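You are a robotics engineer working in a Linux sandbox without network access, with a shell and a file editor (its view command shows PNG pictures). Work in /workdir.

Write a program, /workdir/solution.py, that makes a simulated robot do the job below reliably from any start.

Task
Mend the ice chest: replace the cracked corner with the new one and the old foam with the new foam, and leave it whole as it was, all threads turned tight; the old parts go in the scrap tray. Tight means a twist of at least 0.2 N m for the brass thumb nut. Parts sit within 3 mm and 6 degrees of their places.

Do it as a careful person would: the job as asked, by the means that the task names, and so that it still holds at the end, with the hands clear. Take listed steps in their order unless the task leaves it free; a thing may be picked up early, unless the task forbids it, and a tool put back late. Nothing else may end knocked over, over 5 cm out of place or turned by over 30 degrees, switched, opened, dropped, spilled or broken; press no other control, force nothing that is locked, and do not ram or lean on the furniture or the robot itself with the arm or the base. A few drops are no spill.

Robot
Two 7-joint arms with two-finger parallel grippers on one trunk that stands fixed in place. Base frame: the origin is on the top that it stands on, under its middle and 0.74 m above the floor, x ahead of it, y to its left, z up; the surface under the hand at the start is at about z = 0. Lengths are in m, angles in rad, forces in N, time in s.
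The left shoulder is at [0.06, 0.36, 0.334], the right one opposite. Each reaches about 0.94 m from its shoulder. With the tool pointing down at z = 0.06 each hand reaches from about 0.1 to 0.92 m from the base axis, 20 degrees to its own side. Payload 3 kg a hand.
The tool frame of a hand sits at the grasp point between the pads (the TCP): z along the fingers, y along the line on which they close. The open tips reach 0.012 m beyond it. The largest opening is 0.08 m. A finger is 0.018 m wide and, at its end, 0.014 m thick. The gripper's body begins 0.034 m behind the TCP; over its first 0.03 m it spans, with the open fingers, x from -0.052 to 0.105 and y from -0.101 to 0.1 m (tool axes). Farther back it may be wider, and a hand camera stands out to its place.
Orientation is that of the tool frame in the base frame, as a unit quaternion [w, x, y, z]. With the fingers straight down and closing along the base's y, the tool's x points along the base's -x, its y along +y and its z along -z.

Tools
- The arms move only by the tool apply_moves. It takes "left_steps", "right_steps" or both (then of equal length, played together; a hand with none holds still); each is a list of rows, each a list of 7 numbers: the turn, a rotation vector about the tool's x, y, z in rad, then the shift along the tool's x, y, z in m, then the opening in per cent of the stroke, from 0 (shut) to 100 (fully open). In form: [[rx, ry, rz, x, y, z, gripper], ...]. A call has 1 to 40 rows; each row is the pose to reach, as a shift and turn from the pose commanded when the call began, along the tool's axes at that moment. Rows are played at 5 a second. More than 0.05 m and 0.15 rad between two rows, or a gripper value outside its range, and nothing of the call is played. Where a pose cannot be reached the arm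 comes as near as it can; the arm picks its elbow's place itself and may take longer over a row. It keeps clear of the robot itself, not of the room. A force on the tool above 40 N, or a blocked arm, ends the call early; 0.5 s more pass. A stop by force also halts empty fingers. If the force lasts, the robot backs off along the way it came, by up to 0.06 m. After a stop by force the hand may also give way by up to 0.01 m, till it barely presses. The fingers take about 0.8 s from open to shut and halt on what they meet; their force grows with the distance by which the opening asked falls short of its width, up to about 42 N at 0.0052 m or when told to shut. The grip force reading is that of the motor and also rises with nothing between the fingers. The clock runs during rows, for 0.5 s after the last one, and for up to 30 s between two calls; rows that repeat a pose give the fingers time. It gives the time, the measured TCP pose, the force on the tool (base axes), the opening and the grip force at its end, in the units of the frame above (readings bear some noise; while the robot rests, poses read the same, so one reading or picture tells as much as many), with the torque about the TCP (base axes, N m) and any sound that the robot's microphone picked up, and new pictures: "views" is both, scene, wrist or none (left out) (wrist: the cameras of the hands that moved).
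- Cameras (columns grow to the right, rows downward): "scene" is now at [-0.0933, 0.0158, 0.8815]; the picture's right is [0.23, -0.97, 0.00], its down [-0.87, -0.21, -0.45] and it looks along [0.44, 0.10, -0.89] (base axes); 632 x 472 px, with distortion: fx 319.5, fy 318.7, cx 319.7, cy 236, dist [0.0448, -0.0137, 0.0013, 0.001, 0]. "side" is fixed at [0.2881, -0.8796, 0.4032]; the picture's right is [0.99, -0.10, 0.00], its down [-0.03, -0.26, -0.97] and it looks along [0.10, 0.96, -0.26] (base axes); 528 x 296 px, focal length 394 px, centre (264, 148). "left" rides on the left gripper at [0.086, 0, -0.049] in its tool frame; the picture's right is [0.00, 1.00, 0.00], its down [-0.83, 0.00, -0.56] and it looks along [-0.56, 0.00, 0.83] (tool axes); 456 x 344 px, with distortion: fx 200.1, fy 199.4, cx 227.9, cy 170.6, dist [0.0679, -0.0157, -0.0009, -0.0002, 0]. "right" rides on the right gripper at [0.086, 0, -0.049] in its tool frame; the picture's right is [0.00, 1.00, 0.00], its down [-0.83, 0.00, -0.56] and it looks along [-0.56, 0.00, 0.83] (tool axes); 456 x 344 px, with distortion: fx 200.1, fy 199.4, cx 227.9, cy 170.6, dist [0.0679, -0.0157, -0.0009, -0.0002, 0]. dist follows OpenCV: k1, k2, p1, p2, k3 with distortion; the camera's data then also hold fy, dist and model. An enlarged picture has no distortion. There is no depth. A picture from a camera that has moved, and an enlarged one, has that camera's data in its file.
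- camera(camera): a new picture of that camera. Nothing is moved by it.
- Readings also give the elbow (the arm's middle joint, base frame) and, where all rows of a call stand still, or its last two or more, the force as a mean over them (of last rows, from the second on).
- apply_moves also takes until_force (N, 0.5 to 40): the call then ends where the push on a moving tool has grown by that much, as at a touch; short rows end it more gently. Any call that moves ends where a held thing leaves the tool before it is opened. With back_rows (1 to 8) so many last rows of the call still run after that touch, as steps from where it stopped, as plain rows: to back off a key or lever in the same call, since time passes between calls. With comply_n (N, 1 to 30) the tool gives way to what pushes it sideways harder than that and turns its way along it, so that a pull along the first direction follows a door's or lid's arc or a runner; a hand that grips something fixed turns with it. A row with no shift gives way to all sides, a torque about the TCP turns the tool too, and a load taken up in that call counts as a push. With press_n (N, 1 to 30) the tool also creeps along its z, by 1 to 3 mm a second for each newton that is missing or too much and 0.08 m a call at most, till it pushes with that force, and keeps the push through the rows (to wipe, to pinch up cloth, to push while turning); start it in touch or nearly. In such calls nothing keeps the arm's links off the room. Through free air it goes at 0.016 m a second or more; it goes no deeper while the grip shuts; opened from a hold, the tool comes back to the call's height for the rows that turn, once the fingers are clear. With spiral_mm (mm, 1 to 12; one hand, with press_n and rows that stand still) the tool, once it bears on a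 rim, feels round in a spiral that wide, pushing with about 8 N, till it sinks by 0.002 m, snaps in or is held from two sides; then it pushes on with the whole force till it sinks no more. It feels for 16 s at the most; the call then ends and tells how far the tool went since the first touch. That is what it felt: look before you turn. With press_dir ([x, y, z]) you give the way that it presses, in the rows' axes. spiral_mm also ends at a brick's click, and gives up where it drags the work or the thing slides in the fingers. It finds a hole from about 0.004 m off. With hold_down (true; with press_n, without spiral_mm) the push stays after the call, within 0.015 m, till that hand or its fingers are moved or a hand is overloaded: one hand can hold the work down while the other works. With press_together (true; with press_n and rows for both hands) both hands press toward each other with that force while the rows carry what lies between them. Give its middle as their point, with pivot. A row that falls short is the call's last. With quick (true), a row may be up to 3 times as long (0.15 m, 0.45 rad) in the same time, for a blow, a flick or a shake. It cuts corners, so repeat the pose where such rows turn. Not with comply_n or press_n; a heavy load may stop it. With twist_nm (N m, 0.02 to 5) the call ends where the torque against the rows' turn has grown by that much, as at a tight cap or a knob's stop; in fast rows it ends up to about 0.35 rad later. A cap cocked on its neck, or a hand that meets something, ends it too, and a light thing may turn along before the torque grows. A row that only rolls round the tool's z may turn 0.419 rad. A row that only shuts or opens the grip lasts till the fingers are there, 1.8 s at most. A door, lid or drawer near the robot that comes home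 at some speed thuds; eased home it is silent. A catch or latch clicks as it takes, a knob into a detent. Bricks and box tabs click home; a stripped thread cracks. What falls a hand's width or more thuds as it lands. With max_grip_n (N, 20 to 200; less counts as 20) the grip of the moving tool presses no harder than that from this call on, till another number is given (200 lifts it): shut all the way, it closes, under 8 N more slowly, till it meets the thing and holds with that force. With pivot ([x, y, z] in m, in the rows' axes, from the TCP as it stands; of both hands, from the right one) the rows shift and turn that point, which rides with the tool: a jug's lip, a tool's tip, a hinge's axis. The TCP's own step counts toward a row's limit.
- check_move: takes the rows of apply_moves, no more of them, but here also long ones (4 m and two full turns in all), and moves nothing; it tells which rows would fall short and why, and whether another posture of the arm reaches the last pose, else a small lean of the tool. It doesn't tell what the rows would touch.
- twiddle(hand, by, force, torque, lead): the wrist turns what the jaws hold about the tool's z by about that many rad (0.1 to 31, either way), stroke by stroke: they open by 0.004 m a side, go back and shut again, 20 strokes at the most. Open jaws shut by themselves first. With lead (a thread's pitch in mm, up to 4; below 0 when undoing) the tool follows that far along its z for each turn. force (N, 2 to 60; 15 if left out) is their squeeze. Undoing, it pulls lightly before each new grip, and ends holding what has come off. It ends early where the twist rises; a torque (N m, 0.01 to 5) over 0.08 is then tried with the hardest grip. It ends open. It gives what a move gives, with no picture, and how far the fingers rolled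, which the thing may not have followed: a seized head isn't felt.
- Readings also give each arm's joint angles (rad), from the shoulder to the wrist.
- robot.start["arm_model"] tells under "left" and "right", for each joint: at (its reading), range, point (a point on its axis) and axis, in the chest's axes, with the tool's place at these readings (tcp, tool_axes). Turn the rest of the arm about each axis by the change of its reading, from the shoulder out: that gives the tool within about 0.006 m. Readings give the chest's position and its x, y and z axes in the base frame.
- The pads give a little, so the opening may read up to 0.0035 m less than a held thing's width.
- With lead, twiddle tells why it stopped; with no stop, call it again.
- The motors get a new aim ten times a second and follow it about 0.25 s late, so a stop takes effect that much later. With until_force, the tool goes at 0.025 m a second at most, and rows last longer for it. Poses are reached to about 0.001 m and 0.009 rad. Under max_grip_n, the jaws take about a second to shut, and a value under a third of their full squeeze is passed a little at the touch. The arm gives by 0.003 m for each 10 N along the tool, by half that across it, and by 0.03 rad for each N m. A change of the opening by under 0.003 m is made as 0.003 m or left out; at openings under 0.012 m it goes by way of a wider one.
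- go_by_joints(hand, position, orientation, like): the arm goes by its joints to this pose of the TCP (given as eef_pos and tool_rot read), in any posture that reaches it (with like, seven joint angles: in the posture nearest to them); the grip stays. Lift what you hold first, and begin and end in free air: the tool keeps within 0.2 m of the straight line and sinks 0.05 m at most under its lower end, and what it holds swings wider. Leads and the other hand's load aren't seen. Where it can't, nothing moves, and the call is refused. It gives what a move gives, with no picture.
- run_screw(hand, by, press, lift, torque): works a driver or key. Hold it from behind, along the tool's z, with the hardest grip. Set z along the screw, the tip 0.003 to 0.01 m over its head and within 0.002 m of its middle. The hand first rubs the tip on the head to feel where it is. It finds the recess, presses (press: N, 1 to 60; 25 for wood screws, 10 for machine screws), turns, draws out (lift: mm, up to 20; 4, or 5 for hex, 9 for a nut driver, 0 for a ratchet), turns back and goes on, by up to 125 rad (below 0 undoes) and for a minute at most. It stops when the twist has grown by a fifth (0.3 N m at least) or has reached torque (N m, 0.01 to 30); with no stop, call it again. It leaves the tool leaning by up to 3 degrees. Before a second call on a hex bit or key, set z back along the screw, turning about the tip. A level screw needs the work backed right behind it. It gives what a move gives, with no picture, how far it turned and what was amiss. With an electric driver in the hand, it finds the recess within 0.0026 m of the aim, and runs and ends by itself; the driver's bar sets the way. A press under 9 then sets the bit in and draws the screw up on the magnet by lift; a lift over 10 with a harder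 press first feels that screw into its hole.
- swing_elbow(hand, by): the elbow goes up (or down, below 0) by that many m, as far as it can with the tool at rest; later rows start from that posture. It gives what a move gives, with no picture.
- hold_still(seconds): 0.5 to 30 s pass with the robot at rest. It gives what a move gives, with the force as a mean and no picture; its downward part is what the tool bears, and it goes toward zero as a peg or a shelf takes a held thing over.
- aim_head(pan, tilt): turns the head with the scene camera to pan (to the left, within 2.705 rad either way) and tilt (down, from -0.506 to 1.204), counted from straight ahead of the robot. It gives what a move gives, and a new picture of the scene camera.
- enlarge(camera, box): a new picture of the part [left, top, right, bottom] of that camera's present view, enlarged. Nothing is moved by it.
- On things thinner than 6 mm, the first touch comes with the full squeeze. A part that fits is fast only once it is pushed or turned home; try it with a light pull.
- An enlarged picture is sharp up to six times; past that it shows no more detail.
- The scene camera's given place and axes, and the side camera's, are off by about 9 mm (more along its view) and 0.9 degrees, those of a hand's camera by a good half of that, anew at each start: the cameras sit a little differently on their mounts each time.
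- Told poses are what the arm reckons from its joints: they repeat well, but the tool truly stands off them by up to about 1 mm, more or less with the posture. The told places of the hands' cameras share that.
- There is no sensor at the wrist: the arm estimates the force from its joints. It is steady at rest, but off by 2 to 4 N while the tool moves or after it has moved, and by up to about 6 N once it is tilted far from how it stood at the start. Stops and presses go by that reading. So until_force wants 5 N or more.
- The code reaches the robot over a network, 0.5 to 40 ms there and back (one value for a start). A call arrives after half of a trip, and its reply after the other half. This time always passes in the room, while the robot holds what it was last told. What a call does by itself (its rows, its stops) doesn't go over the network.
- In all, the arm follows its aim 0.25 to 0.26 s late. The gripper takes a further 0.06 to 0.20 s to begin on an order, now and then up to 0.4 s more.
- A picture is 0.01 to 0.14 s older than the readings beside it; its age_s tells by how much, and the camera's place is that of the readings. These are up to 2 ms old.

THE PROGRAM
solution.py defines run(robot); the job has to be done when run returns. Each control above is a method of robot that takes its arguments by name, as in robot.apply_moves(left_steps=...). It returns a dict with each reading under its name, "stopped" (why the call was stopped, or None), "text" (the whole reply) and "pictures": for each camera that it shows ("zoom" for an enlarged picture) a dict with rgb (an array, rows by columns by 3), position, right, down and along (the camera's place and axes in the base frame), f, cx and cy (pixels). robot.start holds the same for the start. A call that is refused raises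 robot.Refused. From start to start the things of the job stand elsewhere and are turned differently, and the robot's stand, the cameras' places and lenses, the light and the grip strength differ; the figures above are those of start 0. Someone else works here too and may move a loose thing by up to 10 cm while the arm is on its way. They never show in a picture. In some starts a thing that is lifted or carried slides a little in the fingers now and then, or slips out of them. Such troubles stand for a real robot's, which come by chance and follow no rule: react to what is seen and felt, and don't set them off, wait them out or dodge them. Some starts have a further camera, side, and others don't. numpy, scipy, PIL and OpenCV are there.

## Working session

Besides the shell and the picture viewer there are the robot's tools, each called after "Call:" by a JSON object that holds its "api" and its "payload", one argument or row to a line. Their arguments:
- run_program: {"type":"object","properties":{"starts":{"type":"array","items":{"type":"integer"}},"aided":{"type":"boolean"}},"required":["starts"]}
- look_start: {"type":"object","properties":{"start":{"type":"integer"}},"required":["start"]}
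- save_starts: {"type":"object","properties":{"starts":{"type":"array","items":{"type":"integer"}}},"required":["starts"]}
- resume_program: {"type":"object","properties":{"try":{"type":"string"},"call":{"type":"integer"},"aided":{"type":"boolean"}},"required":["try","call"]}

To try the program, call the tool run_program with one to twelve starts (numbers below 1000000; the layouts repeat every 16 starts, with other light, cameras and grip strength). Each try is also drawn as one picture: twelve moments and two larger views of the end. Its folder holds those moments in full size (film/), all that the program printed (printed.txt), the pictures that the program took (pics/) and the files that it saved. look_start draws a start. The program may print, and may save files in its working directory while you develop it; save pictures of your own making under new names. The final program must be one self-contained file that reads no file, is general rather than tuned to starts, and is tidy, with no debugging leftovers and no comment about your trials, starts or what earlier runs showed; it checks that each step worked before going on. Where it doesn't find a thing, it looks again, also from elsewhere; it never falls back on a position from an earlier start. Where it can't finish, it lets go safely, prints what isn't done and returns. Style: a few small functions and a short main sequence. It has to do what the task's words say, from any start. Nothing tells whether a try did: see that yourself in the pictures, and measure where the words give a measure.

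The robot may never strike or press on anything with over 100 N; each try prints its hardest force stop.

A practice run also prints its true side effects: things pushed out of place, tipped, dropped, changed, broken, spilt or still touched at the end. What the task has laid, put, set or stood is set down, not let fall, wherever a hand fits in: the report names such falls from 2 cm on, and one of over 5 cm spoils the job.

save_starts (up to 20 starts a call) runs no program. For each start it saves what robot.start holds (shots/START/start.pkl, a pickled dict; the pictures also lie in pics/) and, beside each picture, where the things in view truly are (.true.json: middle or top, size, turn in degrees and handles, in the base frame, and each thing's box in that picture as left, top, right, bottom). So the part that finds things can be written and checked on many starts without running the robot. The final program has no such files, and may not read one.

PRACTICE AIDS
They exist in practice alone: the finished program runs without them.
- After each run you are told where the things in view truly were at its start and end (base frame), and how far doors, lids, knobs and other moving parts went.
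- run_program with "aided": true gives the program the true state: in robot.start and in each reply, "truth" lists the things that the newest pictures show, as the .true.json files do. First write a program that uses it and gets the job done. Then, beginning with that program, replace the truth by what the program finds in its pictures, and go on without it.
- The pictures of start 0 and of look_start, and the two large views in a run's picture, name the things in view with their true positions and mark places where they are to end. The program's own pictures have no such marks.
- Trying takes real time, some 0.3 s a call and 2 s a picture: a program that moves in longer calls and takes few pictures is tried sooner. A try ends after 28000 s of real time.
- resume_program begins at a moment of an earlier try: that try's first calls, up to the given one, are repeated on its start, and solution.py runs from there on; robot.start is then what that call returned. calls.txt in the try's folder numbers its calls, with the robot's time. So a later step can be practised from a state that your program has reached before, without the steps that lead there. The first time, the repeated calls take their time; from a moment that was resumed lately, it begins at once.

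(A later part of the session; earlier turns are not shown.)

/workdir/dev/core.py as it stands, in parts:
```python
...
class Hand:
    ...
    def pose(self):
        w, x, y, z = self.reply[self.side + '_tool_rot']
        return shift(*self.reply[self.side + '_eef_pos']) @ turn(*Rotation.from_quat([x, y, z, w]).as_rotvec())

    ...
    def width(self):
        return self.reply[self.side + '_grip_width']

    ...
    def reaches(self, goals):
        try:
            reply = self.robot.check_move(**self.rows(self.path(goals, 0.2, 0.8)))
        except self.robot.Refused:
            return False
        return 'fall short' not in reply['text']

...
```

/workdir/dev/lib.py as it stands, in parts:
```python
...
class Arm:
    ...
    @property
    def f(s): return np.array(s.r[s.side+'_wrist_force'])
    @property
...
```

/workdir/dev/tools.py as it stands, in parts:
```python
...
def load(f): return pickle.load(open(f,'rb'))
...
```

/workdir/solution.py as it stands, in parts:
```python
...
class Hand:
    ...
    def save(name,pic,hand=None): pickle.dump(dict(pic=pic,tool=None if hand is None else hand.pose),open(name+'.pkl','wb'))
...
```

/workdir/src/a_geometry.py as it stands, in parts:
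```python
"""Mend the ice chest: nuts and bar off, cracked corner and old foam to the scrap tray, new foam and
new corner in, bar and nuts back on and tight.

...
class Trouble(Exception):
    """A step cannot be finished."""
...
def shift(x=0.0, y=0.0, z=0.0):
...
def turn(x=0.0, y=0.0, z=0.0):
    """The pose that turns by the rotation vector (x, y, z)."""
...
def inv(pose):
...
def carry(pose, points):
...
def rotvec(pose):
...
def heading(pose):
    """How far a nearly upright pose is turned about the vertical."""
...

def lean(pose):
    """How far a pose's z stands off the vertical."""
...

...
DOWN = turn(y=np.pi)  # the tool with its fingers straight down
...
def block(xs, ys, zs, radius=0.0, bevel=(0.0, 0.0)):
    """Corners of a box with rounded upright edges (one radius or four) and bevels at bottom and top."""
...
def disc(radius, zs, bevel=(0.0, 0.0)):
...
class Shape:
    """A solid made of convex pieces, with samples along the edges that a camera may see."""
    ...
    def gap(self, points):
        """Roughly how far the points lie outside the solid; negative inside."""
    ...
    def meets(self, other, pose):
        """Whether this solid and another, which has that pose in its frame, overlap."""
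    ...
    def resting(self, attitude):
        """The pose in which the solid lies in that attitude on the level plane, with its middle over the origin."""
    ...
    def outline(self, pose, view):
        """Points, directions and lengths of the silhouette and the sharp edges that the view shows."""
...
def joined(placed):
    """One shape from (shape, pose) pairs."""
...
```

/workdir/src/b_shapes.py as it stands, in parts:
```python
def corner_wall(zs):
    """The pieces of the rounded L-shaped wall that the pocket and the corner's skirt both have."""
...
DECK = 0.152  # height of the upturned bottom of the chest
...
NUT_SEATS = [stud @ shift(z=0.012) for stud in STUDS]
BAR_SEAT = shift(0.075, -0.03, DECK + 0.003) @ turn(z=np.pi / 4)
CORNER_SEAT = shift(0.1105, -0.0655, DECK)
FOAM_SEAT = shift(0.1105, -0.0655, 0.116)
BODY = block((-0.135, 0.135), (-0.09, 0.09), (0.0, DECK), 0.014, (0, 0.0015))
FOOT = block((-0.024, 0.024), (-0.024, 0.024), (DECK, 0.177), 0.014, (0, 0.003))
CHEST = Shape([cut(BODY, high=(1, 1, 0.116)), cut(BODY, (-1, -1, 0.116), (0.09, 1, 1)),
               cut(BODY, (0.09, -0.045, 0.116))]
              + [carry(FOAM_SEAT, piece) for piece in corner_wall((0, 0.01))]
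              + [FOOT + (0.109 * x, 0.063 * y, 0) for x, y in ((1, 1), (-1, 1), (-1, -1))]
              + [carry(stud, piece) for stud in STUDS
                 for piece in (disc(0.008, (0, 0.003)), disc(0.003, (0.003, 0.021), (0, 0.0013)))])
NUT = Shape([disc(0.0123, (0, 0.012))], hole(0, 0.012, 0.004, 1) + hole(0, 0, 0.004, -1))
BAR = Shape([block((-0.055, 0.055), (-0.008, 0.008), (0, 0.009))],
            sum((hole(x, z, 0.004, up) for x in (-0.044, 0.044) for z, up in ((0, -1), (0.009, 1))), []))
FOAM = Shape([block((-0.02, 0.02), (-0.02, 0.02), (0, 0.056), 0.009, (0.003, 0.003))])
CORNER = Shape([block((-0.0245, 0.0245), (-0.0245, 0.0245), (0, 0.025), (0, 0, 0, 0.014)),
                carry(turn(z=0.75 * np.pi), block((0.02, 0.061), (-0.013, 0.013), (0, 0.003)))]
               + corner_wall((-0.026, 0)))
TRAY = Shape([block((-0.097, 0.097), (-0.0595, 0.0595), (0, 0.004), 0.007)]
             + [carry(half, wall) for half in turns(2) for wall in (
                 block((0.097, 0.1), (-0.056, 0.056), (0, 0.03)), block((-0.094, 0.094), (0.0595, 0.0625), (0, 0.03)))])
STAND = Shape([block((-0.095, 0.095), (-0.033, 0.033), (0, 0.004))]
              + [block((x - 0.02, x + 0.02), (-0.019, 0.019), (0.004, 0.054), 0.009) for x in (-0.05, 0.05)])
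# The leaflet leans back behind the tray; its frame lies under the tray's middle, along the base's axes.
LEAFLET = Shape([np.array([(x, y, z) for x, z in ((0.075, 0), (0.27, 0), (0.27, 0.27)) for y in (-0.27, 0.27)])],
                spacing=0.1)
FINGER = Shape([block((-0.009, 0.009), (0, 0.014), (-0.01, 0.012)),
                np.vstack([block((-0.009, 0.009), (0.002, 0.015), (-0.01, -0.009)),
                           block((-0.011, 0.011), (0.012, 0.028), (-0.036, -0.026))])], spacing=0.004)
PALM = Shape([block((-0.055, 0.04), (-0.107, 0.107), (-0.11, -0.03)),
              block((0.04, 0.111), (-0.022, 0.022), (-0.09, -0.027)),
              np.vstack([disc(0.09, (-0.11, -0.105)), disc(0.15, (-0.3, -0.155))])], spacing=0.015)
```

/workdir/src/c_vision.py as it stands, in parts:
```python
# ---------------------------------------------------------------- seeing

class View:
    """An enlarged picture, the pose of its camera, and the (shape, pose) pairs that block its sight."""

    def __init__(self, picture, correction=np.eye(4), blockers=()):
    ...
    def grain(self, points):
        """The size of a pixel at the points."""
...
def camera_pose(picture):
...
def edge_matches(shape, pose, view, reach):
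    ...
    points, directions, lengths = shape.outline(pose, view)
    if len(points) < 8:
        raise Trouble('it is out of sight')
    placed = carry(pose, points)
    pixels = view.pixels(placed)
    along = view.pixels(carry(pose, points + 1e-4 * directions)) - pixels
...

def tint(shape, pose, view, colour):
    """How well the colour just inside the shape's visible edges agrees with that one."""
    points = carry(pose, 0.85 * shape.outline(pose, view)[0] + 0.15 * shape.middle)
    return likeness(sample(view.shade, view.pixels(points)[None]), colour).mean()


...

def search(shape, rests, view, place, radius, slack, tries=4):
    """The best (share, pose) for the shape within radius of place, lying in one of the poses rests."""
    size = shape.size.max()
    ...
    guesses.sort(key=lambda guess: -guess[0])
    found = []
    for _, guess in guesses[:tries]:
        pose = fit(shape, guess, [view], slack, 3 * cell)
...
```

View /tmp/a.png

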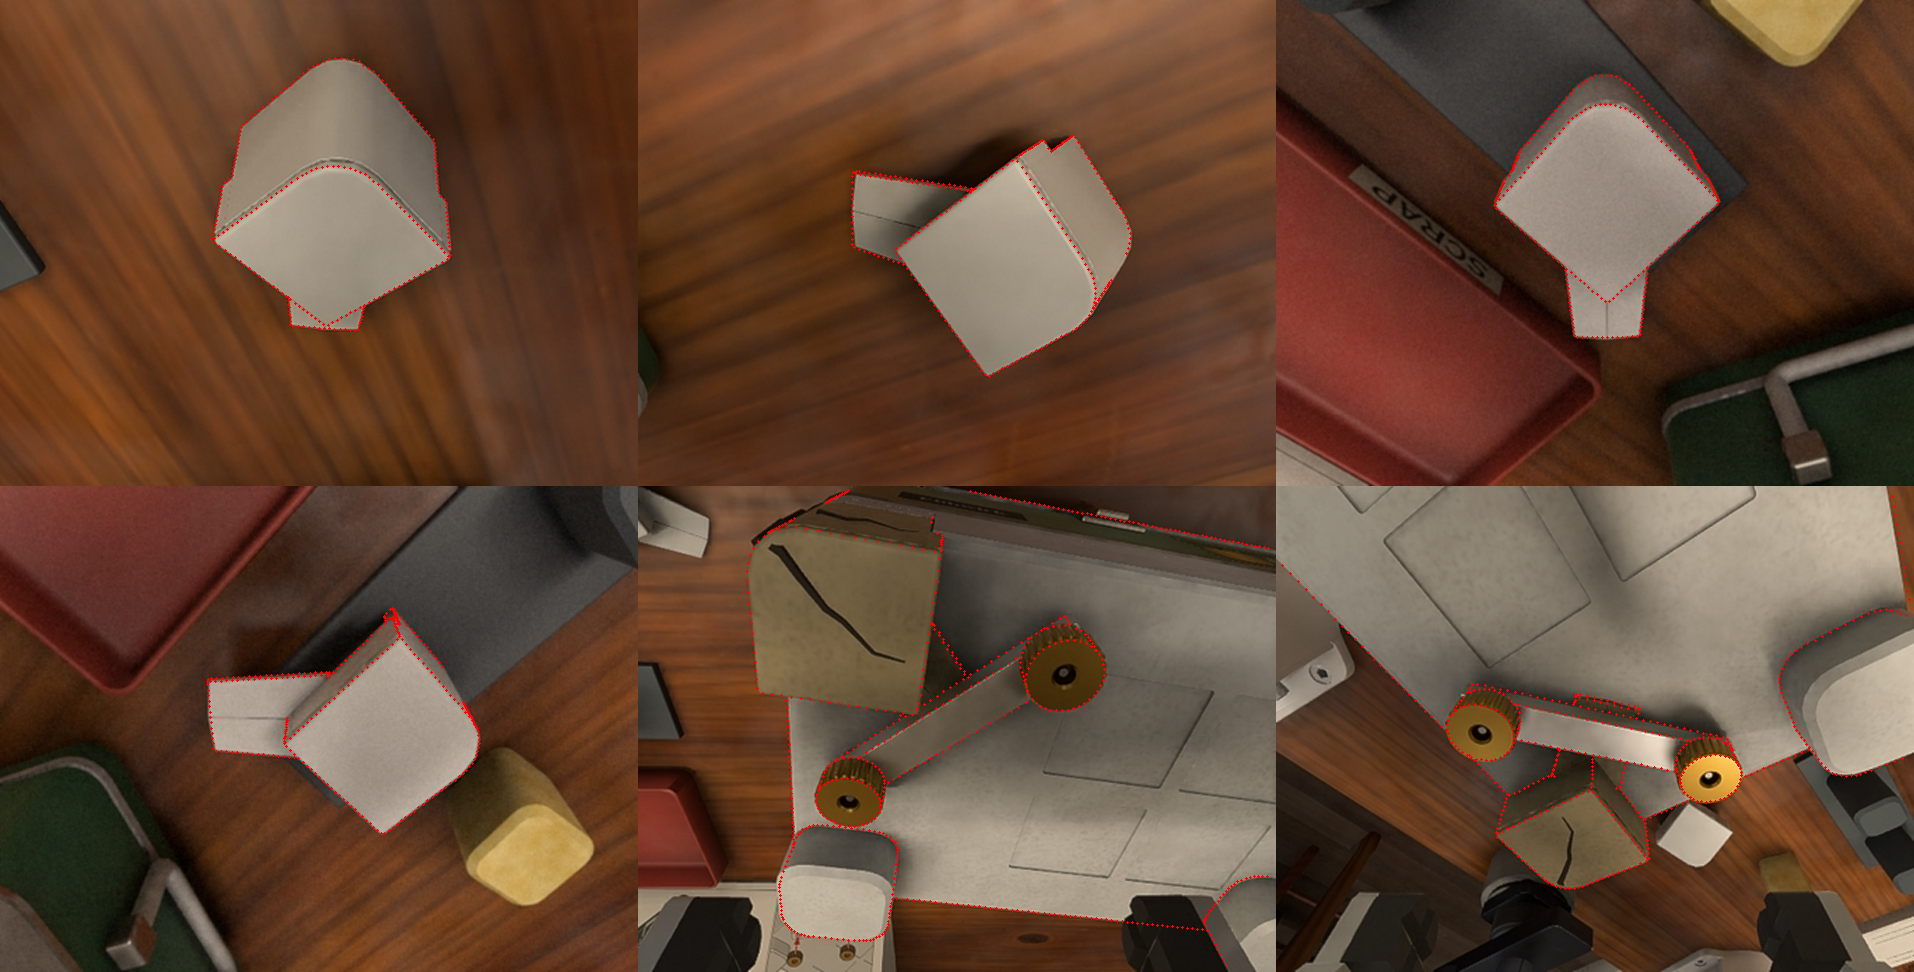

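```bash
cd /workdir; python - <<'E'
p='src/b_shapes.py'; s=open(p).read()
s=s.replace("(DECK, 0.177), 0.014, (0, 0.003))","(DECK, 0.178), 0.013, (0, 0.002))").replace("(0.109 * x, 0.063 * y, 0)","(0.1095 * x, 0.064 * y, 0)")
s=s.replace("disc(0.0123, (0, 0.012))","disc(0.012, (0, 0.012))")
s=s.replace('''CORNER = Shape([block((-0.0245, 0.0245), (-0.0245, 0.0245), (0, 0.025), (0, 0, 0, 0.014)),
                carry(turn(z=0.75 * np.pi), block((0.02, 0.061), (-0.013, 0.013), (0, 0.003)))]
               + corner_wall((-0.026, 0)))
''','''TONGUE = [(x, y, z) for x, half in ((0.02, 0.016), (0.0615, 0.0125)) for y in (-half, half) for z in (0, 0.003)]
CORNER = Shape([block((-0.0245, 0.0245), (-0.0245, 0.0245), (0, 0.025), (0, 0, 0, 0.014)),
                carry(turn(z=0.75 * np.pi), TONGUE)] + corner_wall((-0.026, 0)))
''')
s=s.replace('''# The leaflet leans''','''BENCH = Shape([block((-1, 1), (-1, 1), (-0.5, 0))], spacing=1)
HANDLES = Shape([block((-0.149, 0.149), (-0.099, 0.094), (0, 0.11))], spacing=1)
# The leaflet leans''')
open(p,'w').write(s)
E
cat > src/d_hand.py <<'E'
# ---------------------------------------------------------------- the robot

TRAVEL = 0.25  # height of the TCP at which whatever it holds passes over the chest
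TOUCH = 12  # force that ends a move toward something, in N


def around(place, half):
    """The corners of a cube round a place."""
    return np.asarray(place) + half * np.array(list(itertools.product((-1, 1), repeat=3)))


def enlarged(robot, camera, lens, pose, points):
    """The reply with a picture from the camera at that pose, enlarged to the box round the points."""
    local = carry(inv(pose), points)
    rays = local[:, :2] / np.maximum(local[:, 2:], 0.02)
    bulge = 1 + lens.get('dist', [0])[0] * np.minimum((rays ** 2).sum(1, keepdims=True), 1.5)
    pixels = (lens['cx'], lens['cy']) + lens['f'] * rays * bulge
    size = np.array(lens['rgb'].shape[1::-1])
    low = np.clip(pixels.min(0), 0, size - 40)
    return robot.enlarge(camera=camera, box=[int(edge) for edge in (*low, *np.clip(pixels.max(0), low + 40, size))])


def high(pose):
    """The pose, raised to the height for travelling."""
    return shift(z=max(TRAVEL - pose[2, 3], 0)) @ pose


def standoff(pose):
    """The pose from which the hand looks at what it will grip, or has gripped, at that pose."""
    return shift(z=0.04) @ pose @ shift(z=-0.03)


class Head:
    """The scene camera, aimed at the bench."""

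    def __init__(self, robot):
        self.robot, self.correction = robot, np.eye(4)
        self.lens = robot.aim_head(pan=0.05, tilt=1.17)['pictures']['scene']

    def look(self, points, blockers):
        reply = enlarged(self.robot, 'scene', self.lens, camera_pose(self.lens) @ self.correction, points)
        return View(reply['pictures']['zoom'], self.correction, blockers)


class Hand:
    """One arm with its gripper and its camera."""

    def __init__(self, robot, side):
        self.robot, self.side, self.reply = robot, side, robot.start
        self.sign = 1 if side == 'left' else -1
        self.shoulder = np.array(robot.start['arm_model'][side]['point'][0][:2])
        self.opening = min(self.width, 0.08)
        self.lens = robot.start['pictures'][side]
        self.mount = inv(self.pose) @ camera_pose(self.lens)
        self.correction, self.calibrated = np.eye(4), False

    @property
    def pose(self):
        w, x, y, z = self.reply[self.side + '_tool_rot']
        return shift(*self.reply[self.side + '_eef_pos']) @ turn(*Rotation.from_quat([x, y, z, w]).as_rotvec())

    @property
    def width(self):
        return self.reply[self.side + '_grip_width']

    def polar(self, pose):
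        """A tool pose as distance and bearing from the shoulder, height, and the wrist's roll off its middle."""
        x, y = pose[:2, 3] - self.shoulder
        roll = heading(pose @ DOWN) - np.arctan2(y, x) + self.sign * np.pi / 4
        return np.array([np.hypot(x, y), np.arctan2(y, x), pose[2, 3], (roll + np.pi) % (2 * np.pi) - np.pi])

    def upright(self, reach, bearing, height, roll):
        """The tool pose, fingers down, that has these polar values."""
        x, y = self.shoulder + reach * np.array([np.cos(bearing), np.sin(bearing)])
        return shift(x, y, height) @ turn(z=bearing + roll - self.sign * np.pi / 4) @ DOWN

    def over(self, place, height, roll):
        """The upright tool pose over a place, or as near to it as the arm comes with ease."""
        reach, bearing, _, _ = self.polar(shift(*place) @ DOWN)
        return self.upright(np.clip(reach, 0.34, 0.72), bearing, height, roll)

    def strain(self, pose):
        """How awkward a tool pose is for this arm; infinite if it is plainly out of reach."""
        tilt, roll, wrist = lean(pose @ DOWN), self.polar(pose)[3], self.polar(pose @ shift(z=-0.21))[0]
        return 2 * tilt + (roll / 2.6) ** 4 if tilt < 1.1 and abs(roll) < 2.7 and 0.27 < wrist < 0.8 else np.inf

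    def path(self, goals, step, angle):
        """Poses from the present one through the goals, round the shoulder and within the wrist's range."""
        poses = [self.pose]
        for goal in goals:
            a, b = self.polar(poses[-1]), self.polar(goal)
            lean_a, lean_b = (rotvec(inv(self.upright(*p)) @ pose) for p, pose in ((a, poses[-1]), (b, goal)))
            span = np.linalg.norm((b - a)[:3] * (1, max(a[0], b[0]), 1))
            swing = abs(b[1] + b[3] - a[1] - a[3]) + np.linalg.norm(lean_b - lean_a)
            count = int(max(span / step, swing / angle)) + 1
            poses += [self.upright(*(a + (b - a) * s)) @ turn(*(lean_a + (lean_b - lean_a) * s))
                      for s in np.arange(1, count + 1) / count]
        return poses[1:]

    def rows(self, poses):
        """The poses as rows from the present one, with turns that run on past half a circle."""
        rows = [[0.0] * 7]
        for pose in poses:
            step = inv(self.pose) @ pose
            short = rotvec(step)
            long = short * (1 - 2 * np.pi / max(np.linalg.norm(short), 1e-6))
            swing = min(short, long, key=lambda vector: np.linalg.norm(vector - rows[-1][:3]))
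            rows.append([*swing.tolist(), *step[:3, 3].tolist(), self.opening / 0.0008])
        return {self.side + '_steps': rows[1:]}

    def reaches(self, *goals):
        try:
            return 'fall short' not in self.robot.check_move(**self.rows(self.path(goals, 0.2, 0.6)))['text']
        except self.robot.Refused:
            return False

    def go(self, *goals, step=0.04, **limits):
        """Moves through the goals, and tells whether it got to the last one without a stop."""
        poses = self.path(goals, step, 0.13) + [goals[-1]]
        for first in range(0, len(poses), 20):
            self.reply = self.robot.apply_moves(**self.rows(poses[first:first + 20]), **limits)
            if self.reply['stopped']:
                return False
        return True

    def travel(self, goal):
        """Goes up, across and down to the goal."""
        return self.go(high(self.pose), high(goal), goal)

    def swing(self, bearing):
        """Takes the arm high and round its shoulder to that bearing, with the elbow upright."""
        self.go(high(self.pose))
        now = self.polar(self.pose)[1]
        for angle in np.linspace(now, bearing, int(abs(bearing - now) / 1.2) + 2):
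            pose = self.upright(0.52 if abs(angle) > 2 else 0.4, angle, 0.45, 0)
            self.reply = self.robot.go_by_joints(
                hand=self.side, position=pose[:3, 3].tolist(),
                orientation=np.roll(Rotation.from_matrix(pose[:3, :3]).as_quat(), 1).tolist(),
                like=[float(-self.sign * angle), -0.3, 0, 2.2, 0, 1.2, -0.8])

    @property
    def stowed(self):
        return abs(self.polar(self.pose)[1]) > 2.2

    def jaws(self, opening):
        self.opening = opening
        self.reply = self.robot.apply_moves(**self.rows([self.pose]))

    def twiddle(self, **how):
        self.reply = self.robot.twiddle(hand=self.side, **how)
        return self.reply['stopped'] or ''

    def look(self, points, blockers):
        self.reply = enlarged(self.robot, self.side, self.lens, self.pose @ self.mount, points)
        fingers = [(FINGER, self.pose @ half @ shift(y=self.width / 2)) for half in turns(2)]
        return View(self.reply['pictures']['zoom'], self.correction, blockers + fingers)


E
cat > src/e_job.py <<'E'
# ---------------------------------------------------------------- things

FLAT = (0.01, 0.01, 0, 0, 0, 0.1)  # how far off the pose of a thing on a known level may be
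LOOSE = (0.01, 0.01, 0.0015, 0.015, 0.015, 0.1)  # the same for a part that may not lie quite as expected
IN_HAND = (0.004, 0.0005, 0.004, 0.01, 0.15, 0.01)  # the same for a part between the pads, in the tool's axes
BENCH_TOP = [(x, y, 0) for x in (0.03, 0.62) for y in (-0.45, 0.55)]


def all_round(height, radii):
    """Grips on both pairs of a part's sides, from every direction round the line on which the pads close."""
    return [quarter @ shift(radii[0] * np.sin(a), 0, height + radii[1] * np.cos(a)) @ turn(y=a) @ DOWN
            for quarter in turns(4) for a in np.arange(24) * np.pi / 12]


class Thing:
    """Something on the bench: how it looks, how it may lie, and its pose as last seen."""

    def __init__(self, name, shape, colour, rests=(np.eye(4),), slack=FLAT):
        self.name, self.shape, self.colour, self.rests, self.slack = name, shape, colour, rests, slack
        self.pose = None


class Part(Thing):
    """A thing that is carried: its width between the pads, the openings round it and on it, and its grips."""

    def __init__(self, name, shape, colour, attitudes, width, opening, squeeze, grips):
        super().__init__(name, shape, colour, [shape.resting(attitude) for attitude in attitudes], LOOSE)
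        self.width, self.opening, self.squeeze, self.grips = width, opening, squeeze, grips
        self.screwed = False


def nut():
    return Part('thumb nut', NUT, (150, 110, 40), [np.eye(4)], 0.024, 0.036, 0,
                [twelfth @ shift(z=0.0135) @ DOWN for twelfth in turns(12)])


def bar():
    return Part('clamp bar', BAR, (170, 160, 150), [np.eye(4)], 0.016, 0.027, 0,
                [half @ shift(x, 0, 0.0135) @ DOWN for half in turns(2) for x in (-0.028, 0.028)])


def foam(name, colour):
    return Part(name, FOAM, colour, [np.eye(4), turn(x=np.pi / 2)], 0.04, 0.056, 0.033,
                all_round(0.028, (0.013, 0.0212)))


def corner(name, colour):
    attitudes = [np.eye(4), turn(-0.267, -0.267), turn(x=np.pi / 2), turn(y=np.pi / 2), turn(x=np.pi)]
    part = Part(name, CORNER, colour, attitudes, 0.049, 0.063, 0, all_round(0.0125, (0.017, 0.0065)))
    part.rests.append(shift(z=0.013) @ part.rests[0])  # on a post of the stand
    return part


class Place:
    """Where a part is to go: poses in the frame of a base, the offsets by which it gets there, and how
    near (m, rad) it has to end."""

    def __init__(self, base, seats, entry=((0, 0, 0.025),), near=(0.02, np.pi), threaded=False):
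        self.base, self.seats, self.entry, self.near, self.threaded = base, seats, entry, near, threaded

    def goals(self):
        return [(np.eye(4) if self.base is None else self.base.pose) @ seat for seat in self.seats]


# ---------------------------------------------------------------- finding

class Scene:
    """The robot's hands and head, and what it knows of the bench."""

    def __init__(self, robot):
        self.left, self.right, self.head = Hand(robot, 'left'), Hand(robot, 'right'), Head(robot)
        self.chest = Thing('ice chest', CHEST, (190, 180, 165))
        self.tray, self.stand = Thing('scrap tray', TRAY, (140, 62, 50)), Thing('stand', STAND, (52, 52, 48))
        self.nuts, self.bar = [nut(), nut()], bar()
        self.old_corner, self.new_corner = corner('cracked corner', (165, 145, 100)), corner('new corner', (205, 195, 180))
        self.old_foam, self.new_foam = foam('old foam', (110, 80, 45)), foam('new foam', (220, 190, 105))
        self.parts = [*self.nuts, self.bar, self.old_corner, self.old_foam, self.new_foam, self.new_corner]
        self.chest.pose = np.eye(4)
        for part, seat in zip(self.parts, [*NUT_SEATS, BAR_SEAT, CORNER_SEAT, FOAM_SEAT]):
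            part.pose, part.screwed = seat, part in self.nuts

    def riders(self):
        """The parts that lie on the chest or sit in it."""
        return [part for part in self.parts if part.pose is not None and part.pose[2, 3] > 0.1]

    def others(self, thing):
        """The (shape, pose) pairs of all things whose place is known, but for this one."""
        own = [thing] + self.riders() * (thing is self.chest)
        return [(other.shape, other.pose) for other in [self.chest, self.tray, self.stand, *self.parts]
                if other not in own and other.pose is not None]

    def model(self, thing):
        """The shape to look for; that of the chest includes its riders."""
        if thing is not self.chest:
            return thing.shape
        return joined([(CHEST, np.eye(4))] + [(part.shape, inv(thing.pose) @ part.pose) for part in self.riders()])

    def note(self, thing, pose):
        for part in self.riders() * (thing is self.chest):
            part.pose = pose @ inv(thing.pose) @ part.pose
        thing.pose = pose

    def confirm(self, thing, view):
        """Corrects the thing's pose if the view shows it about where it should be, and tells whether it does."""
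        shape = self.model(thing)
        pose = fit(shape, thing.pose, [view], thing.slack, 0.006)
        if credit(shape, pose, view, thing.colour) < SURE:
            return False
        self.note(thing, pose)
        return True

    def spot(self, thing, camera, region, hint=None):
        """Searches the region for the thing: round the hint, and wherever its colour shows."""
        shape, others = self.model(thing), self.others(thing)
        wide = camera.look(region, others)
        rays = blobs(wide, thing.colour, np.median(shape.size) / wide.grain(np.mean(region, axis=0)))[:5]
        best, size = (SURE, None), shape.size.max()
        for ray, radius in [(hint, 0.11)] * (hint is not None) + [(ray, 0.02 + size / 6) for ray in rays]:
            on_deck = thing in self.parts and CHEST.gap(carry(inv(self.chest.pose), wide.flatten(ray[None], DECK))) < 0
            level = DECK if on_deck else 0
            place = wide.flatten(ray, level + 0.7 * shape.size[2])
            view = camera.look(around(place, radius + size / 2), others)
            rests = [shift(z=level) @ yaw @ rest for rest in thing.rests for yaw in turns(48)]
            for pose in search(shape, rests, view, place, radius, thing.slack):
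                if not any(kind is shape and distance(pose, other) < 0.015 for kind, other in others):
                    best = max(best, (credit(shape, pose, view, thing.colour), pose), key=lambda entry: entry[0])
            if best[0] > CERTAIN:
                break
        if best[1] is not None:
            self.note(thing, best[1])
        return best[1] is not None

    def peer(self, thing, place, hint=None):
        """Searches round a place with the camera of a hand, from the side away from the chest."""
        hand = self.bring_out(self.right if self.left.stowed else self.left)
        poses = [hand.over(place, 0.33, roll) for roll in (0, -1.2, 1.2, -2.4, 2.4)]
        poses.sort(key=lambda pose: -np.linalg.norm(((pose @ hand.mount) - self.chest.pose)[:2, 3]))
        pose = next((pose for pose in poses if hand.reaches(high(hand.pose), pose)), None)
        return pose is not None and hand.travel(pose) and self.spot(thing, hand, around(place, 0.16), hint)

    def find(self, thing, last=None):
        """Looks for the thing round its last place, then with the head, then with a hand all over the bench."""
        if last is not None and self.peer(thing, last, last):
            return
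        self.stow(self.left, self.right)
        places = [np.array([x, y, 0]) for x in (0.5, 0.25) for y in (0.3, 0.05, -0.2)]
        if not self.spot(thing, self.head, BENCH_TOP) and not any(self.peer(thing, place) for place in places):
            raise Trouble(f'the {thing.name} cannot be found')

    def calibrate(self, hand):
        """Finds how the hand's camera sits on its mount, and where the chest is, from views all round."""
        shape, views = self.model(self.chest), []
        for height, roll in ((0.34, -1.8), (TRAVEL, -1.8), (TRAVEL, 0), (TRAVEL, 1.8)):
            middle = (self.chest.pose @ BAR_SEAT)[:3, 3]
            pose = hand.over(middle, height, roll)
            if hand.reaches(pose) and hand.go(pose):
                views.append(hand.look(around(middle, 0.07 if views else 0.12), self.others(self.chest)))
                if len(views) == 1:
                    rests = [turn(z=heading(self.chest.pose) + yaw) for yaw in (-0.06, 0, 0.06)]
                    self.note(self.chest, search(shape, rests, views[0], self.chest.pose[:3, 3], 0.06, FLAT)[0])
        for reach in (0.012, 0.003) * (len(views) > 2):
            self.note(self.chest, fit(shape, self.chest.pose, views, FLAT, reach, mount=[0.005] * 3 + [0.01] * 3))
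        if len(views) > 2 and np.mean([support(shape, self.chest.pose, view)[0] for view in views]) > SURE:
            hand.correction, hand.calibrated = inv(views[0].told) @ views[0].pose, True

    def stow(self, *hands):
        for hand in hands:
            if not hand.stowed:
                hand.swing(2.4 * hand.sign)

    def bring_out(self, hand):
        """Makes this the working hand, with the other out of its way."""
        self.stow(self.left if hand is self.right else self.right)
        if hand.stowed:
            hand.swing(-0.8 * hand.sign)
        return hand

    def survey(self):
        """Finds everything with the head, then the chest exactly with the right hand."""
        self.find(self.chest)
        fixtures = [self.tray, self.stand, self.new_foam, self.new_corner]
        for thing in fixtures:
            self.spot(thing, self.head, BENCH_TOP)
        rough = self.chest.pose
        self.calibrate(self.bring_out(self.right))
        if not self.right.calibrated:
            raise Trouble('the chest cannot be made out from near by')
        error, eye = shift(*(self.chest.pose - rough)[:3, 3]), camera_pose(self.head.lens)
        self.head.correction = inv(eye) @ error @ eye
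        for thing in fixtures:
            if thing.pose is not None:
                thing.pose = error @ thing.pose
            elif thing is not self.stand:
                self.find(thing)


# ---------------------------------------------------------------- planning

def obstacles(scene, part):
    return scene.others(part) + [(BENCH, np.eye(4)), (HANDLES, scene.chest.pose), (LEAFLET, shift(*scene.tray.pose[:2, 3]))]


def hand_fits(scene, part, pose, grip):
    """Whether the open hand has room round the part at that pose, and on its way in."""
    solids = obstacles(scene, part) + [(part.shape, pose)]
    limbs = [(PALM, np.eye(4))] + [(FINGER, half @ shift(y=part.opening / 2)) for half in turns(2)]
    return not any(limb.meets(shape, inv(pose @ grip @ shift(z=back) @ offset) @ where)
                   for back in (0, -0.03) for limb, offset in limbs for shape, where in solids)


def plan(scene, part, place, hands):
    """The easiest (hand, grip, seat) by which the part gets to the place, or None."""
    goals = place.goals()
    for hand in hands:
        takes = [(hand.strain(part.pose @ grip), grip) for grip in part.grips]
        takes = [(strain, grip) for strain, grip in takes if strain < np.inf and hand_fits(scene, part, part.pose, grip)]
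        ways = [(strain + hand.strain(goal @ grip) + 3 * lean(goal), grip, goal, seat)
                for strain, grip in takes for goal, seat in zip(goals, place.seats)]
        barred = []
        for strain, grip, goal, seat in sorted(ways, key=lambda way: way[0])[:300]:
            if strain == np.inf or any(grip is other for other in barred) or not hand_fits(scene, part, goal, grip):
                continue
            scene.bring_out(hand)
            source, target = part.pose @ grip, goal @ grip
            there = [high(hand.pose), high(standoff(source)), source @ shift(z=-0.03), source, high(source)]
            if hand.reaches(*there, high(target), target):
                return hand, grip, seat
            barred += [grip] * (not hand.reaches(*there))
    return None


def free_bench(scene, part):
    """A place on the open bench, in reach of both hands, where a part can be gripped anew."""
    spots = np.array([(x, y, 0.02) for x in np.arange(0.17, 0.5, 0.03) for y in np.arange(-0.2, 0.3, 0.03)])
    room = np.min([shape.gap(carry(inv(pose), spots)) - 0.04 * (shape is CHEST)
                   for shape, pose in obstacles(scene, part) if shape is not BENCH], axis=0)
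    reach = np.min([np.linalg.norm(spots[:, :2] - hand.shoulder, axis=1) for hand in (scene.left, scene.right)], axis=0)
    best = spots[np.argsort(-np.minimum(room, reach - 0.25))[:3]]
    return Place(None, [shift(x, y) @ yaw @ rest for x, y, _ in best for yaw in turns(8) for rest in part.rests[:5]])


# ---------------------------------------------------------------- handling

def look_at(scene, hand, thing, pose=None):
    middle = carry(thing.pose if pose is None else pose, thing.shape.middle)
    return hand.look(around(middle, thing.shape.size.max() / 2 + 0.012), scene.others(thing))


def recover(scene, part, last):
    """Finds a part again that is not where it should be, after making sure of the chest."""
    part.pose = None
    if last[2] > 0.1:
        before = scene.chest.pose
        scene.find(scene.chest, before[:3, 3] + (0, 0, DECK))
        last = carry(scene.chest.pose @ inv(before), last)
    scene.find(part, last)


def unscrew(hand, part):
    for _ in range(8):
        if 'come off' in hand.twiddle(by=-31, force=40, lead=-1):
            part.screwed = False
            return
    raise Trouble(f'a {part.name} does not come off')


def tighten(hand, part):
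    for _ in range(6):
        if hand.twiddle(by=31, force=40, lead=1, torque=0.35):
            part.screwed = True
            return


def take(scene, hand, part, grip):
    """Grips the part and frees it. Fails, with the part's pose brought up to date, if it was not as planned."""
    planned = part.pose
    hand.opening = part.opening
    hand.travel(standoff(planned @ grip))
    if not scene.confirm(part, look_at(scene, hand, part)):
        recover(scene, part, carry(planned, part.shape.middle))
        return False
    if distance(part.pose, planned) > 0.004 and not hand_fits(scene, part, part.pose, grip):
        return False
    hand.go(part.pose @ grip @ shift(z=-0.03))
    if hand.go(part.pose @ grip, step=0.005, until_force=TOUCH):
        hand.jaws(part.squeeze)
        if abs(hand.width - (part.squeeze or part.width)) < 0.004:
            if part.screwed:
                unscrew(hand, part)
            return True
        hand.jaws(part.opening)
    hand.go(hand.pose @ shift(z=-0.03))
    return False


def grip_seen(scene, hand, part, grip):
    """The grip as the hand's camera shows it, or None if the part has left the fingers."""
    if hand.width < (part.squeeze or part.width) - 0.004:
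        return None
    view = look_at(scene, hand, part, hand.pose @ inv(grip))
    squash = np.diag([1, hand.width / part.width if part.squeeze else 1, 1, 1])
    pose = fit(part.shape, hand.pose @ squash @ inv(grip), [view], IN_HAND, 0.006, hand.pose[:3, :3])
    if credit(part.shape, pose, view, part.colour) < SURE:
        return None
    return inv(pose @ grip @ inv(squash) @ inv(grip)) @ hand.pose


def put(scene, hand, part, grip, place, seat):
    """Carries the part in the hand to a seat of the place and lets go; tells whether it lies there."""
    def goal(offset=(0, 0, 0)):
        return (np.eye(4) if place.base is None else place.base.pose) @ shift(*offset) @ seat

    part.pose = None
    hover = goal(place.entry[0]) @ grip
    for target in (shift(z=0.035) @ hand.pose, high(hand.pose), high(hover), hover):
        if not hand.go(target) and grip_seen(scene, hand, part, grip) is None:
            break
    grip = grip_seen(scene, hand, part, grip) if grip is not None else None
    if grip is None:
        hand.jaws(part.opening)
        recover(scene, part, hand.pose[:3, 3])
        return False
    if place.base is not None:
        held = [(part.shape, hand.pose @ inv(grip))]
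        view = hand.look(around(goal()[:3, 3], 0.08 if place.base is scene.chest else 0.14), scene.others(place.base) + held)
        if not scene.confirm(place.base, view):
            scene.find(place.base, carry(place.base.pose, place.base.shape.middle))
            hand.travel(goal(place.entry[0]) @ grip)
    for offset in (*place.entry, (0, 0, -0.0005)):
        if not hand.go(goal(offset) @ grip, step=0.005, until_force=TOUCH):
            break
    part.pose = hand.pose @ inv(grip)
    if place.threaded:
        tighten(hand, part)
        part.pose = goal() @ shift(z=-THREAD)
    hand.jaws(part.opening)
    hand.go(hand.pose @ shift(z=-0.03), standoff(hand.pose))
    if not scene.confirm(part, look_at(scene, hand, part)):
        recover(scene, part, carry(part.pose, part.shape.middle))
    return True


def move(scene, part, place):
    """Brings the part to the place, by way of the open bench if no one grip serves both ends."""
    for _ in range(8):
        way, stop = plan(scene, part, place, [scene.right]), place
        if way is None:
            stop = free_bench(scene, part)
            way = plan(scene, part, stop, [scene.right, scene.left])
        if way is None:
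            raise Trouble(f'no hand gets at the {part.name}')
        hand, grip, seat = way
        if not hand.calibrated:
            scene.calibrate(hand)
        if take(scene, hand, part, grip) and put(scene, hand, part, grip, stop, seat) and stop is place:
            return
    raise Trouble(f'the {part.name} does not get to its place')


THREAD = 0.006


def run(robot):
    scene = Scene(robot)
    chest, tray = scene.chest, scene.tray
    scene.survey()
    for nut_, y in zip(scene.nuts, (-0.03, 0.03)):
        move(scene, nut_, Place(chest, [shift(0.005, y, DECK) @ yaw for yaw in turns(12)]))
    move(scene, scene.bar, Place(chest, [shift(-0.045, 0, DECK) @ turn(z=a) for a in (np.pi / 2, -np.pi / 2)]))
    for part, x in ((scene.old_corner, 0.04), (scene.old_foam, -0.055)):
        move(scene, part, Place(tray, [shift(x, 0, 0.004) @ yaw @ part.rests[0] for yaw in turns(8)], [(0, 0, 0.04)]))
    move(scene, scene.new_foam, Place(chest, [FOAM_SEAT @ q for q in turns(4)], [(0.002, -0.002, 0.045), (0.002, -0.002, 0.013), (0, 0, 0.013)]))
    move(scene, scene.new_corner, Place(chest, [CORNER_SEAT], [(0.003, -0.003, 0.052), (0.003, -0.003, 0.023), (0, 0, 0.023)]))
    move(scene, scene.bar, Place(chest, [BAR_SEAT @ h for h in turns(2)], [(0, 0, 0.03), (0, 0, 0.02)]))
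    for nut_, seat in zip(scene.nuts, NUT_SEATS):
        move(scene, nut_, Place(chest, [seat @ shift(z=THREAD) @ yaw for yaw in turns(12)], [(0, 0, 0.02), (0, 0, 0.005)], threaded=True))
    scene.right.go(high(scene.right.pose))
E
python - <<'E'
p='/workdir/src/a_geometry.py'; s=open(p).read()
s=s.replace('''def lean(pose):''','''def distance(a, b):
    return np.linalg.norm(a[:3, 3] - b[:3, 3])


def lean(pose):''')
open(p,'w').write(s)
p='/workdir/src/c_vision.py'; s=open(p).read()
s=s.replace('''# ---------------------------------------------------------------- seeing
''','''# ---------------------------------------------------------------- seeing

SURE, CERTAIN = 0.5, 0.7  # the credit at which a match is taken, and at which no better one is sought

''')
s=s.replace('''    if len(points) < 8:
        raise Trouble('it is out of sight')
    placed = carry(pose, points)
    pixels = view.pixels(placed)''','''    if len(points) < 8:
        return np.zeros((1, 3)), np.zeros((1, 2)), np.zeros((1, 2)), np.zeros(1), np.ones(1)
    placed = carry(pose, points)
    pixels = view.pixels(placed)''')
s=s.replace('''def tint(shape, pose, view, colour):
    """How well the colour just inside the shape's visible edges agrees with that one."""
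    points = carry(pose, 0.85 * shape.outline(pose, view)[0] + 0.15 * shape.middle)
    return likeness(sample(view.shade, view.pixels(points)[None]), colour).mean()
''','''def credit(shape, pose, view, colour):
    """From 0 to 1, how surely the view shows the shape there: by its edges, if enough of them are in sight
    and the colour just inside them is right."""
    share, length = support(shape, pose, view)
    if length == 0:
        return 0.0
    points = carry(pose, 0.85 * shape.outline(pose, view)[0] + 0.15 * shape.middle)
    tint = likeness(sample(view.shade, view.pixels(points)[None]), colour).mean()
    return share * min(1, tint / 0.2) * min(1, length / min(1.5 * shape.size.max(), 0.15))
''')
s=s.replace('''tries=4):
    """The best (share, pose) for the shape within radius of place, lying in one of the poses rests."""''','''tries=6):
    """Likely poses, the best first, for the shape within radius of place and lying in one of the poses rests."""''')
s=s[:s.index("    found = []\n")]+'''    poses = [fit(shape, guess, [view], slack, 3 * cell) for _, guess in guesses[:tries]]
    return sorted(poses, key=lambda pose: -np.prod(support(shape, pose, view)))


'''
open(p,'w').write(s)
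E
cat > dev/debug.py <<'E'


# ================================================================ DEV ONLY
import pickle, time, traceback, os
from PIL import Image
np.set_printoptions(precision=4, suppress=True, linewidth=200)
_log = None; _n = [0]; _t = [0.0]; _scene = [None]
def P(*a):
    global _log
    if _log is None: _log = open('log.txt', 'w')
    print(f'[{_t[0]:6.1f}]', *a, file=_log, flush=True)
def fmt(T):
    return 'None' if T is None else f"({T[0,3]*1000:.1f},{T[1,3]*1000:.1f},{T[2,3]*1000:.1f}) yaw {np.degrees(heading(T)):.1f} lean {np.degrees(lean(T)):.1f}"
def _overlay(view, shape, pose, text):
    im = view.rgb.copy()
    for u, v in view.pixels(carry(pose, shape.outline(pose, view)[0])): cv2.circle(im, (int(round(u)), int(round(v))), 0, (255, 0, 0), -1)
    cv2.putText(im, text, (4, 14), 0, 0.45, (0, 255, 255), 1); return im
_names = {id(v): k for k, v in list(globals().items()) if isinstance(v, Shape)}
_credit = credit
def credit(shape, pose, view, colour):
    c = _credit(shape, pose, view, colour); share, length = support(shape, pose, view)
    if getattr(view, 'best', -1) < c:
        if not hasattr(view, 'best'): _n[0] += 1; view.n = _n[0]
        view.best = c; name = _names.get(id(shape), 'WHOLE'); tint = 0; col = ''
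        if length:
            px = sample(view.shade, view.pixels(carry(pose, 0.85 * shape.outline(pose, view)[0] + 0.15 * shape.middle))[None])
            tint = likeness(px, colour).mean(); col = (np.exp(np.median(px[0], 0)) - 25).astype(int)
        P(f'   v{view.n} {name} credit {c:.2f} share {share:.2f} len {length:.3f} tint {tint:.2f} {col} {fmt(pose)}')
        Image.fromarray(_overlay(view, shape, pose, f'v{view.n} {name} {c:.2f} t={_t[0]:.0f}')).save(f'v{view.n:03d}.jpg', quality=88)
        pickle.dump(dict(rgb=view.rgb, f=view.f, centre=view.centre, pose=view.pose, told=view.told, fit=pose, shape=name, colour=colour,
                         blockers=[(_names.get(id(s)), p) for s, p in view.blockers]), open(f'v{view.n:03d}.pkl', 'wb'))
    return c
def _trace(owner, name, before=None, after=None):
    f = getattr(owner, name) if owner else globals()[name]
    def g(*a, **k):
        if before: P(name, before(*a, **k))
        r = f(*a, **k)
        if after: P(name, '->', after(r, *a, **k))
        return r
    if owner: setattr(owner, name, g)
    else: globals()[name] = g
_trace(None, 'move', lambda s, p, *a: f'==== {p.name} from {fmt(p.pose)}')
_trace(None, 'plan', None, lambda r, s, p, pl, h: 'none' if r is None else f'{r[0].side} src {fmt(p.pose @ r[1] @ DOWN)} roll {r[0].polar(p.pose @ r[1])[3]:.1f} seat {fmt(r[2])}')
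_trace(None, 'take', None, lambda r, s, h, p, g: f'{r} width {h.width} force {h.reply[h.side + "_grip_force"]} at {fmt(h.pose @ DOWN)}')
_trace(None, 'put', None, lambda r, s, h, p, *a: f'{r} {fmt(p.pose)} | in chest {fmt(inv(s.chest.pose) @ p.pose)}')
_trace(None, 'grip_seen', None, lambda r, s, h, p, g: f'width {h.width} ' + ('GONE' if r is None else f'slid {((inv(r) @ g) @ inv(g))[:3,3] * 1000 - inv(g)[:3,3] * 1000} turn {np.degrees(rotvec(inv(r) @ g))}'))
_trace(None, 'recover', lambda s, p, last: f'!!!! {p.name} {last}')
_trace(Scene, 'spot', None, lambda r, s, t, c, *a: f'{r} {t.name} {getattr(c, "side", "head")} {fmt(t.pose)}')
_trace(Scene, 'calibrate', None, lambda r, s, h: f'{h.side} {h.calibrated} {h.correction[:3,3] * 1000} chest {fmt(s.chest.pose)}')
class _Spy:
    def __init__(self, robot): self._r = robot; self.calls = 0
    def __getattr__(self, name):
        f = getattr(self._r, name)
        if not callable(f) or name == 'Refused': return f
        def g(**k):
            self.calls += 1
            try: r = f(**k)
            except self._r.Refused as e: P('   REFUSED', name, str(e)[:200]); raise
            _t[0] = r.get('t', _t[0]) or _t[0]
            side = k.get('hand') or ('left' if 'left_steps' in k else 'right')
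            if name == 'check_move':
                if 'fall short' in r['text']: P('   check', r['text'][:170])
            elif name == 'twiddle': P(f'   #{self.calls} twiddle', {a: r[a] for a in r if a in ('stopped', 'fingers rolled', 'strokes') or a.startswith(side) and a.split('_', 1)[1] in ('eef_pos', 'wrist_force', 'torque', 'grip_width')}, r['text'][-200:] if r['stopped'] else '')
            elif r.get('stopped') or 'until_force' in k or 'short' in r['text'] or 'sound' in r['text']:
                P(f'   #{self.calls}', name, 'STOP ' + r['stopped'] if r.get('stopped') else '', r.get(side + '_eef_pos'), r.get(side + '_wrist_force'), [l for l in r['text'].split('\n') if 'short' in l or 'sound' in l])
            return r
        return g
_run = run
def run(robot):
    try: (globals().get('dev_run') or _run)(_Spy(robot))
    except Exception: P(traceback.format_exc()); print(traceback.format_exc()[-400:])
    P('END')
E
cat > dev/mk.sh <<'E'
#!/bin/bash
# mk.sh [extra dev files]: build solution.py with the debug wrapper;  mk.sh final: the clean file
cd /workdir
cat src/a_* src/b_* src/c_* src/d_* src/e_* > dev/core.py
if [ "$1" = final ]; then cp dev/core.py solution.py; else cat dev/core.py dev/debug.py "$@" > solution.py; fi
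python -c "import ast;ast.parse(open('solution.py').read())"
E
chmod +x dev/mk.sh; dev/mk.sh; cat > /tmp/pl.py <<'E'
import sys; sys.path.insert(0,'/workdir/dev')
from tools import *
from core import *
import core
class Fake:
    Refused=KeyError
    def __init__(s,st): s.start=st
    def aim_head(s,**k): return s.start
Hand.reaches=lambda *a: True
Scene.bring_out=lambda s,h: h
for L in range(16):
    st=load(f'/workdir/shots/{L}/start.pkl'); sc=Scene(Fake(st))
    tr=json.load(open(glob.glob(f'/workdir/shots/{L}/pics/*scene.true.json')[0])); tr=tr if isinstance(tr,list) else tr.get('things',tr); d={t['name']:t for t in tr}
    T=lambda n: shift(*d[n]['centre'][:2])@turn(z=np.radians(d[n]['yaw']))
    sc.note(sc.chest,T('ice chest')@shift(y=0.0035)); sc.tray.pose=T('scrap tray'); sc.new_foam.pose=T('new foam')
    sc.new_corner.pose=T('new corner')@sc.new_corner.rests[5 if d['new corner']['centre'][2]>0.03 else 1]
    sy=sc.new_corner.pose[1,3]-0.05 if d['new corner']['centre'][2]>0.03 else {0:-0.12,1:-0.235,4:-0.135,7:-0.2,8:-0.235,10:-0.105,12:-0.135,13:-0.235,14:-0.235,15:-0.24}[L]
    sc.stand.pose=shift(0.33,sy)@turn(z=np.pi/2); o=f'{L:2d}'; t0=time.time()
    def mv(part,place):
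        global o
        o+=f' |{part.name[-6:]}'
        for k in range(3):
            way,stop=plan(sc,part,place,[sc.right]),place
            if way is None: stop=free_bench(sc,part); way=plan(sc,part,stop,[sc.right,sc.left])
            if way is None: o+=' FAIL'; return
            h,g,seat=way; goal=(np.eye(4) if stop.base is None else stop.base.pose)@seat
            o+=f' {h.side[0].upper()}{np.degrees(lean(part.pose@g@DOWN)):.0f}'+('' if stop is place else f'>({goal[0,3]:.2f},{goal[1,3]:.2f})')
            part.pose=goal
            if stop is place: return
    chest,tray=sc.chest,sc.tray
    for n,y in zip(sc.nuts,(-.03,.03)): mv(n,Place(chest,[shift(0.005,y,DECK)@a for a in turns(12)]))
    mv(sc.bar,Place(chest,[shift(-0.045,0,DECK)@turn(z=a) for a in (np.pi/2,-np.pi/2)]))
    for part,x in ((sc.old_corner,0.04),(sc.old_foam,-0.055)): mv(part,Place(tray,[shift(x,0,0.004)@yaw@part.rests[0] for yaw in turns(8)]))
    mv(sc.new_foam,Place(chest,[FOAM_SEAT@q for q in turns(4)])); mv(sc.new_corner,Place(chest,[CORNER_SEAT])); mv(sc.bar,Place(chest,[BAR_SEAT@h for h in turns(2)]))
    for n,s in zip(sc.nuts,NUT_SEATS): mv(n,Place(chest,[s@shift(z=.006)@a for a in turns(12)]))
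    print(o,f'{time.time()-t0:.0f}s')
E
timeout 550 python /tmp/pl.py
```

```text
 0 |mb nut R0 |mb nut R0 |mp bar R0 |corner R0 |d foam R0 |w foam R15>(0.17,0.07) R0 |corner R22 |mp bar R0 |mb nut R0 |mb nut R0 2s
 1 |mb nut R0 |mb nut R0 |mp bar R0 |corner R0 |d foam R0 |w foam R15>(0.47,0.25) R0 |corner L22>(0.47,0.30) R0 |mp bar R0 |mb nut R0 |mb nut R0 2s
 2 |mb nut R0 |mb nut R0 |mp bar R0 |corner R0 |d foam R0 |w foam R0 |corner R0 |mp bar R0 |mb nut R0 |mb nut R0 1s
 3 |mb nut R0 |mb nut R0 |mp bar R0 |corner R0 |d foam R0 |w foam R15>(0.44,-0.08) R0 |corner R0 |mp bar R0 |mb nut R0 |mb nut R0 2s
 4 |mb nut R0 |mb nut R0 |mp bar R0 |corner R0 |d foam R0 |w foam R15>(0.47,0.04) R0 |corner R21 |mp bar R0 |mb nut R0 |mb nut R0 2s
 5 |mb nut R0 |mb nut R0 |mp bar R0 |corner R0 |d foam R0>(0.17,-0.05) R15 |w foam R0 |corner R0 |mp bar R0 |mb nut R0 |mb nut R0 2s
 6 |mb nut R0 |mb nut R0 |mp bar R0 |corner R0 |d foam R0 |w foam R15>(0.17,-0.02) R0 |corner R0 |mp bar R0 |mb nut R0 |mb nut R0 2s
 7 |mb nut R0 |mb nut R0 |mp bar R0 |corner R0 |d foam R0 |w foam L30>(0.32,-0.05) L15>(0.32,-0.05) L15>(0.32,-0.05) |corner R22 |mp bar R0 |mb nut R0 |mb nut R0 2s
 8 |mb nut R0 |mb nut R0 |mp bar R0 |corner R0 |d foam R0 |w foam R0 |corner R33 |mp bar R0 |mb nut R0 |mb nut R0 1s
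 9 |mb nut R0 |mb nut R0 |mp bar R0 |corner R0 |d foam R0 |w foam R0 |corner R0 |mp bar R0 |mb nut R0 |mb nut R0 1s
10 |mb nut R0 |mb nut R0 |mp bar R0 |corner R0 |d foam R0 |w foam R15>(0.17,0.01) R0 |corner R22 |mp bar R0 |mb nut R0 |mb nut R0 1s
11 |mb nut R0 |mb nut R0 |mp bar R0 |corner R0 |d foam R0 |w foam R0 |corner R0 |mp bar R0 |mb nut R0 |mb nut R0 1s
12 |mb nut R0 |mb nut R0 |mp bar R0 |corner R0 |d foam R0 |w foam R0 |corner R34 |mp bar R0 |mb nut R0 |mb nut R0 1s
13 |mb nut R0 |mb nut R0 |mp bar R0 |corner R0 |d foam R0 |w foam R15>(0.17,0.01) R0 |corner L15>(0.15,-0.05) R0 |mp bar R0 |mb nut R0 |mb nut R0 2s
14 |mb nut R0 |mb nut R0 |mp bar R0 |corner R0 |d foam R0 |w foam R15>(0.32,-0.08) R15>(0.32,-0.08) R15>(0.32,-0.08) |corner R22 |mp bar R0 |mb nut R0 |mb nut R0 2s
15 |mb nut R0 |mb nut R0 |mp bar R0 |corner R0 |d foam R0 |w foam L15>(0.47,0.25) R0 |corner R22 |mp bar R0 |mb nut R0 |mb nut R0 2s
```

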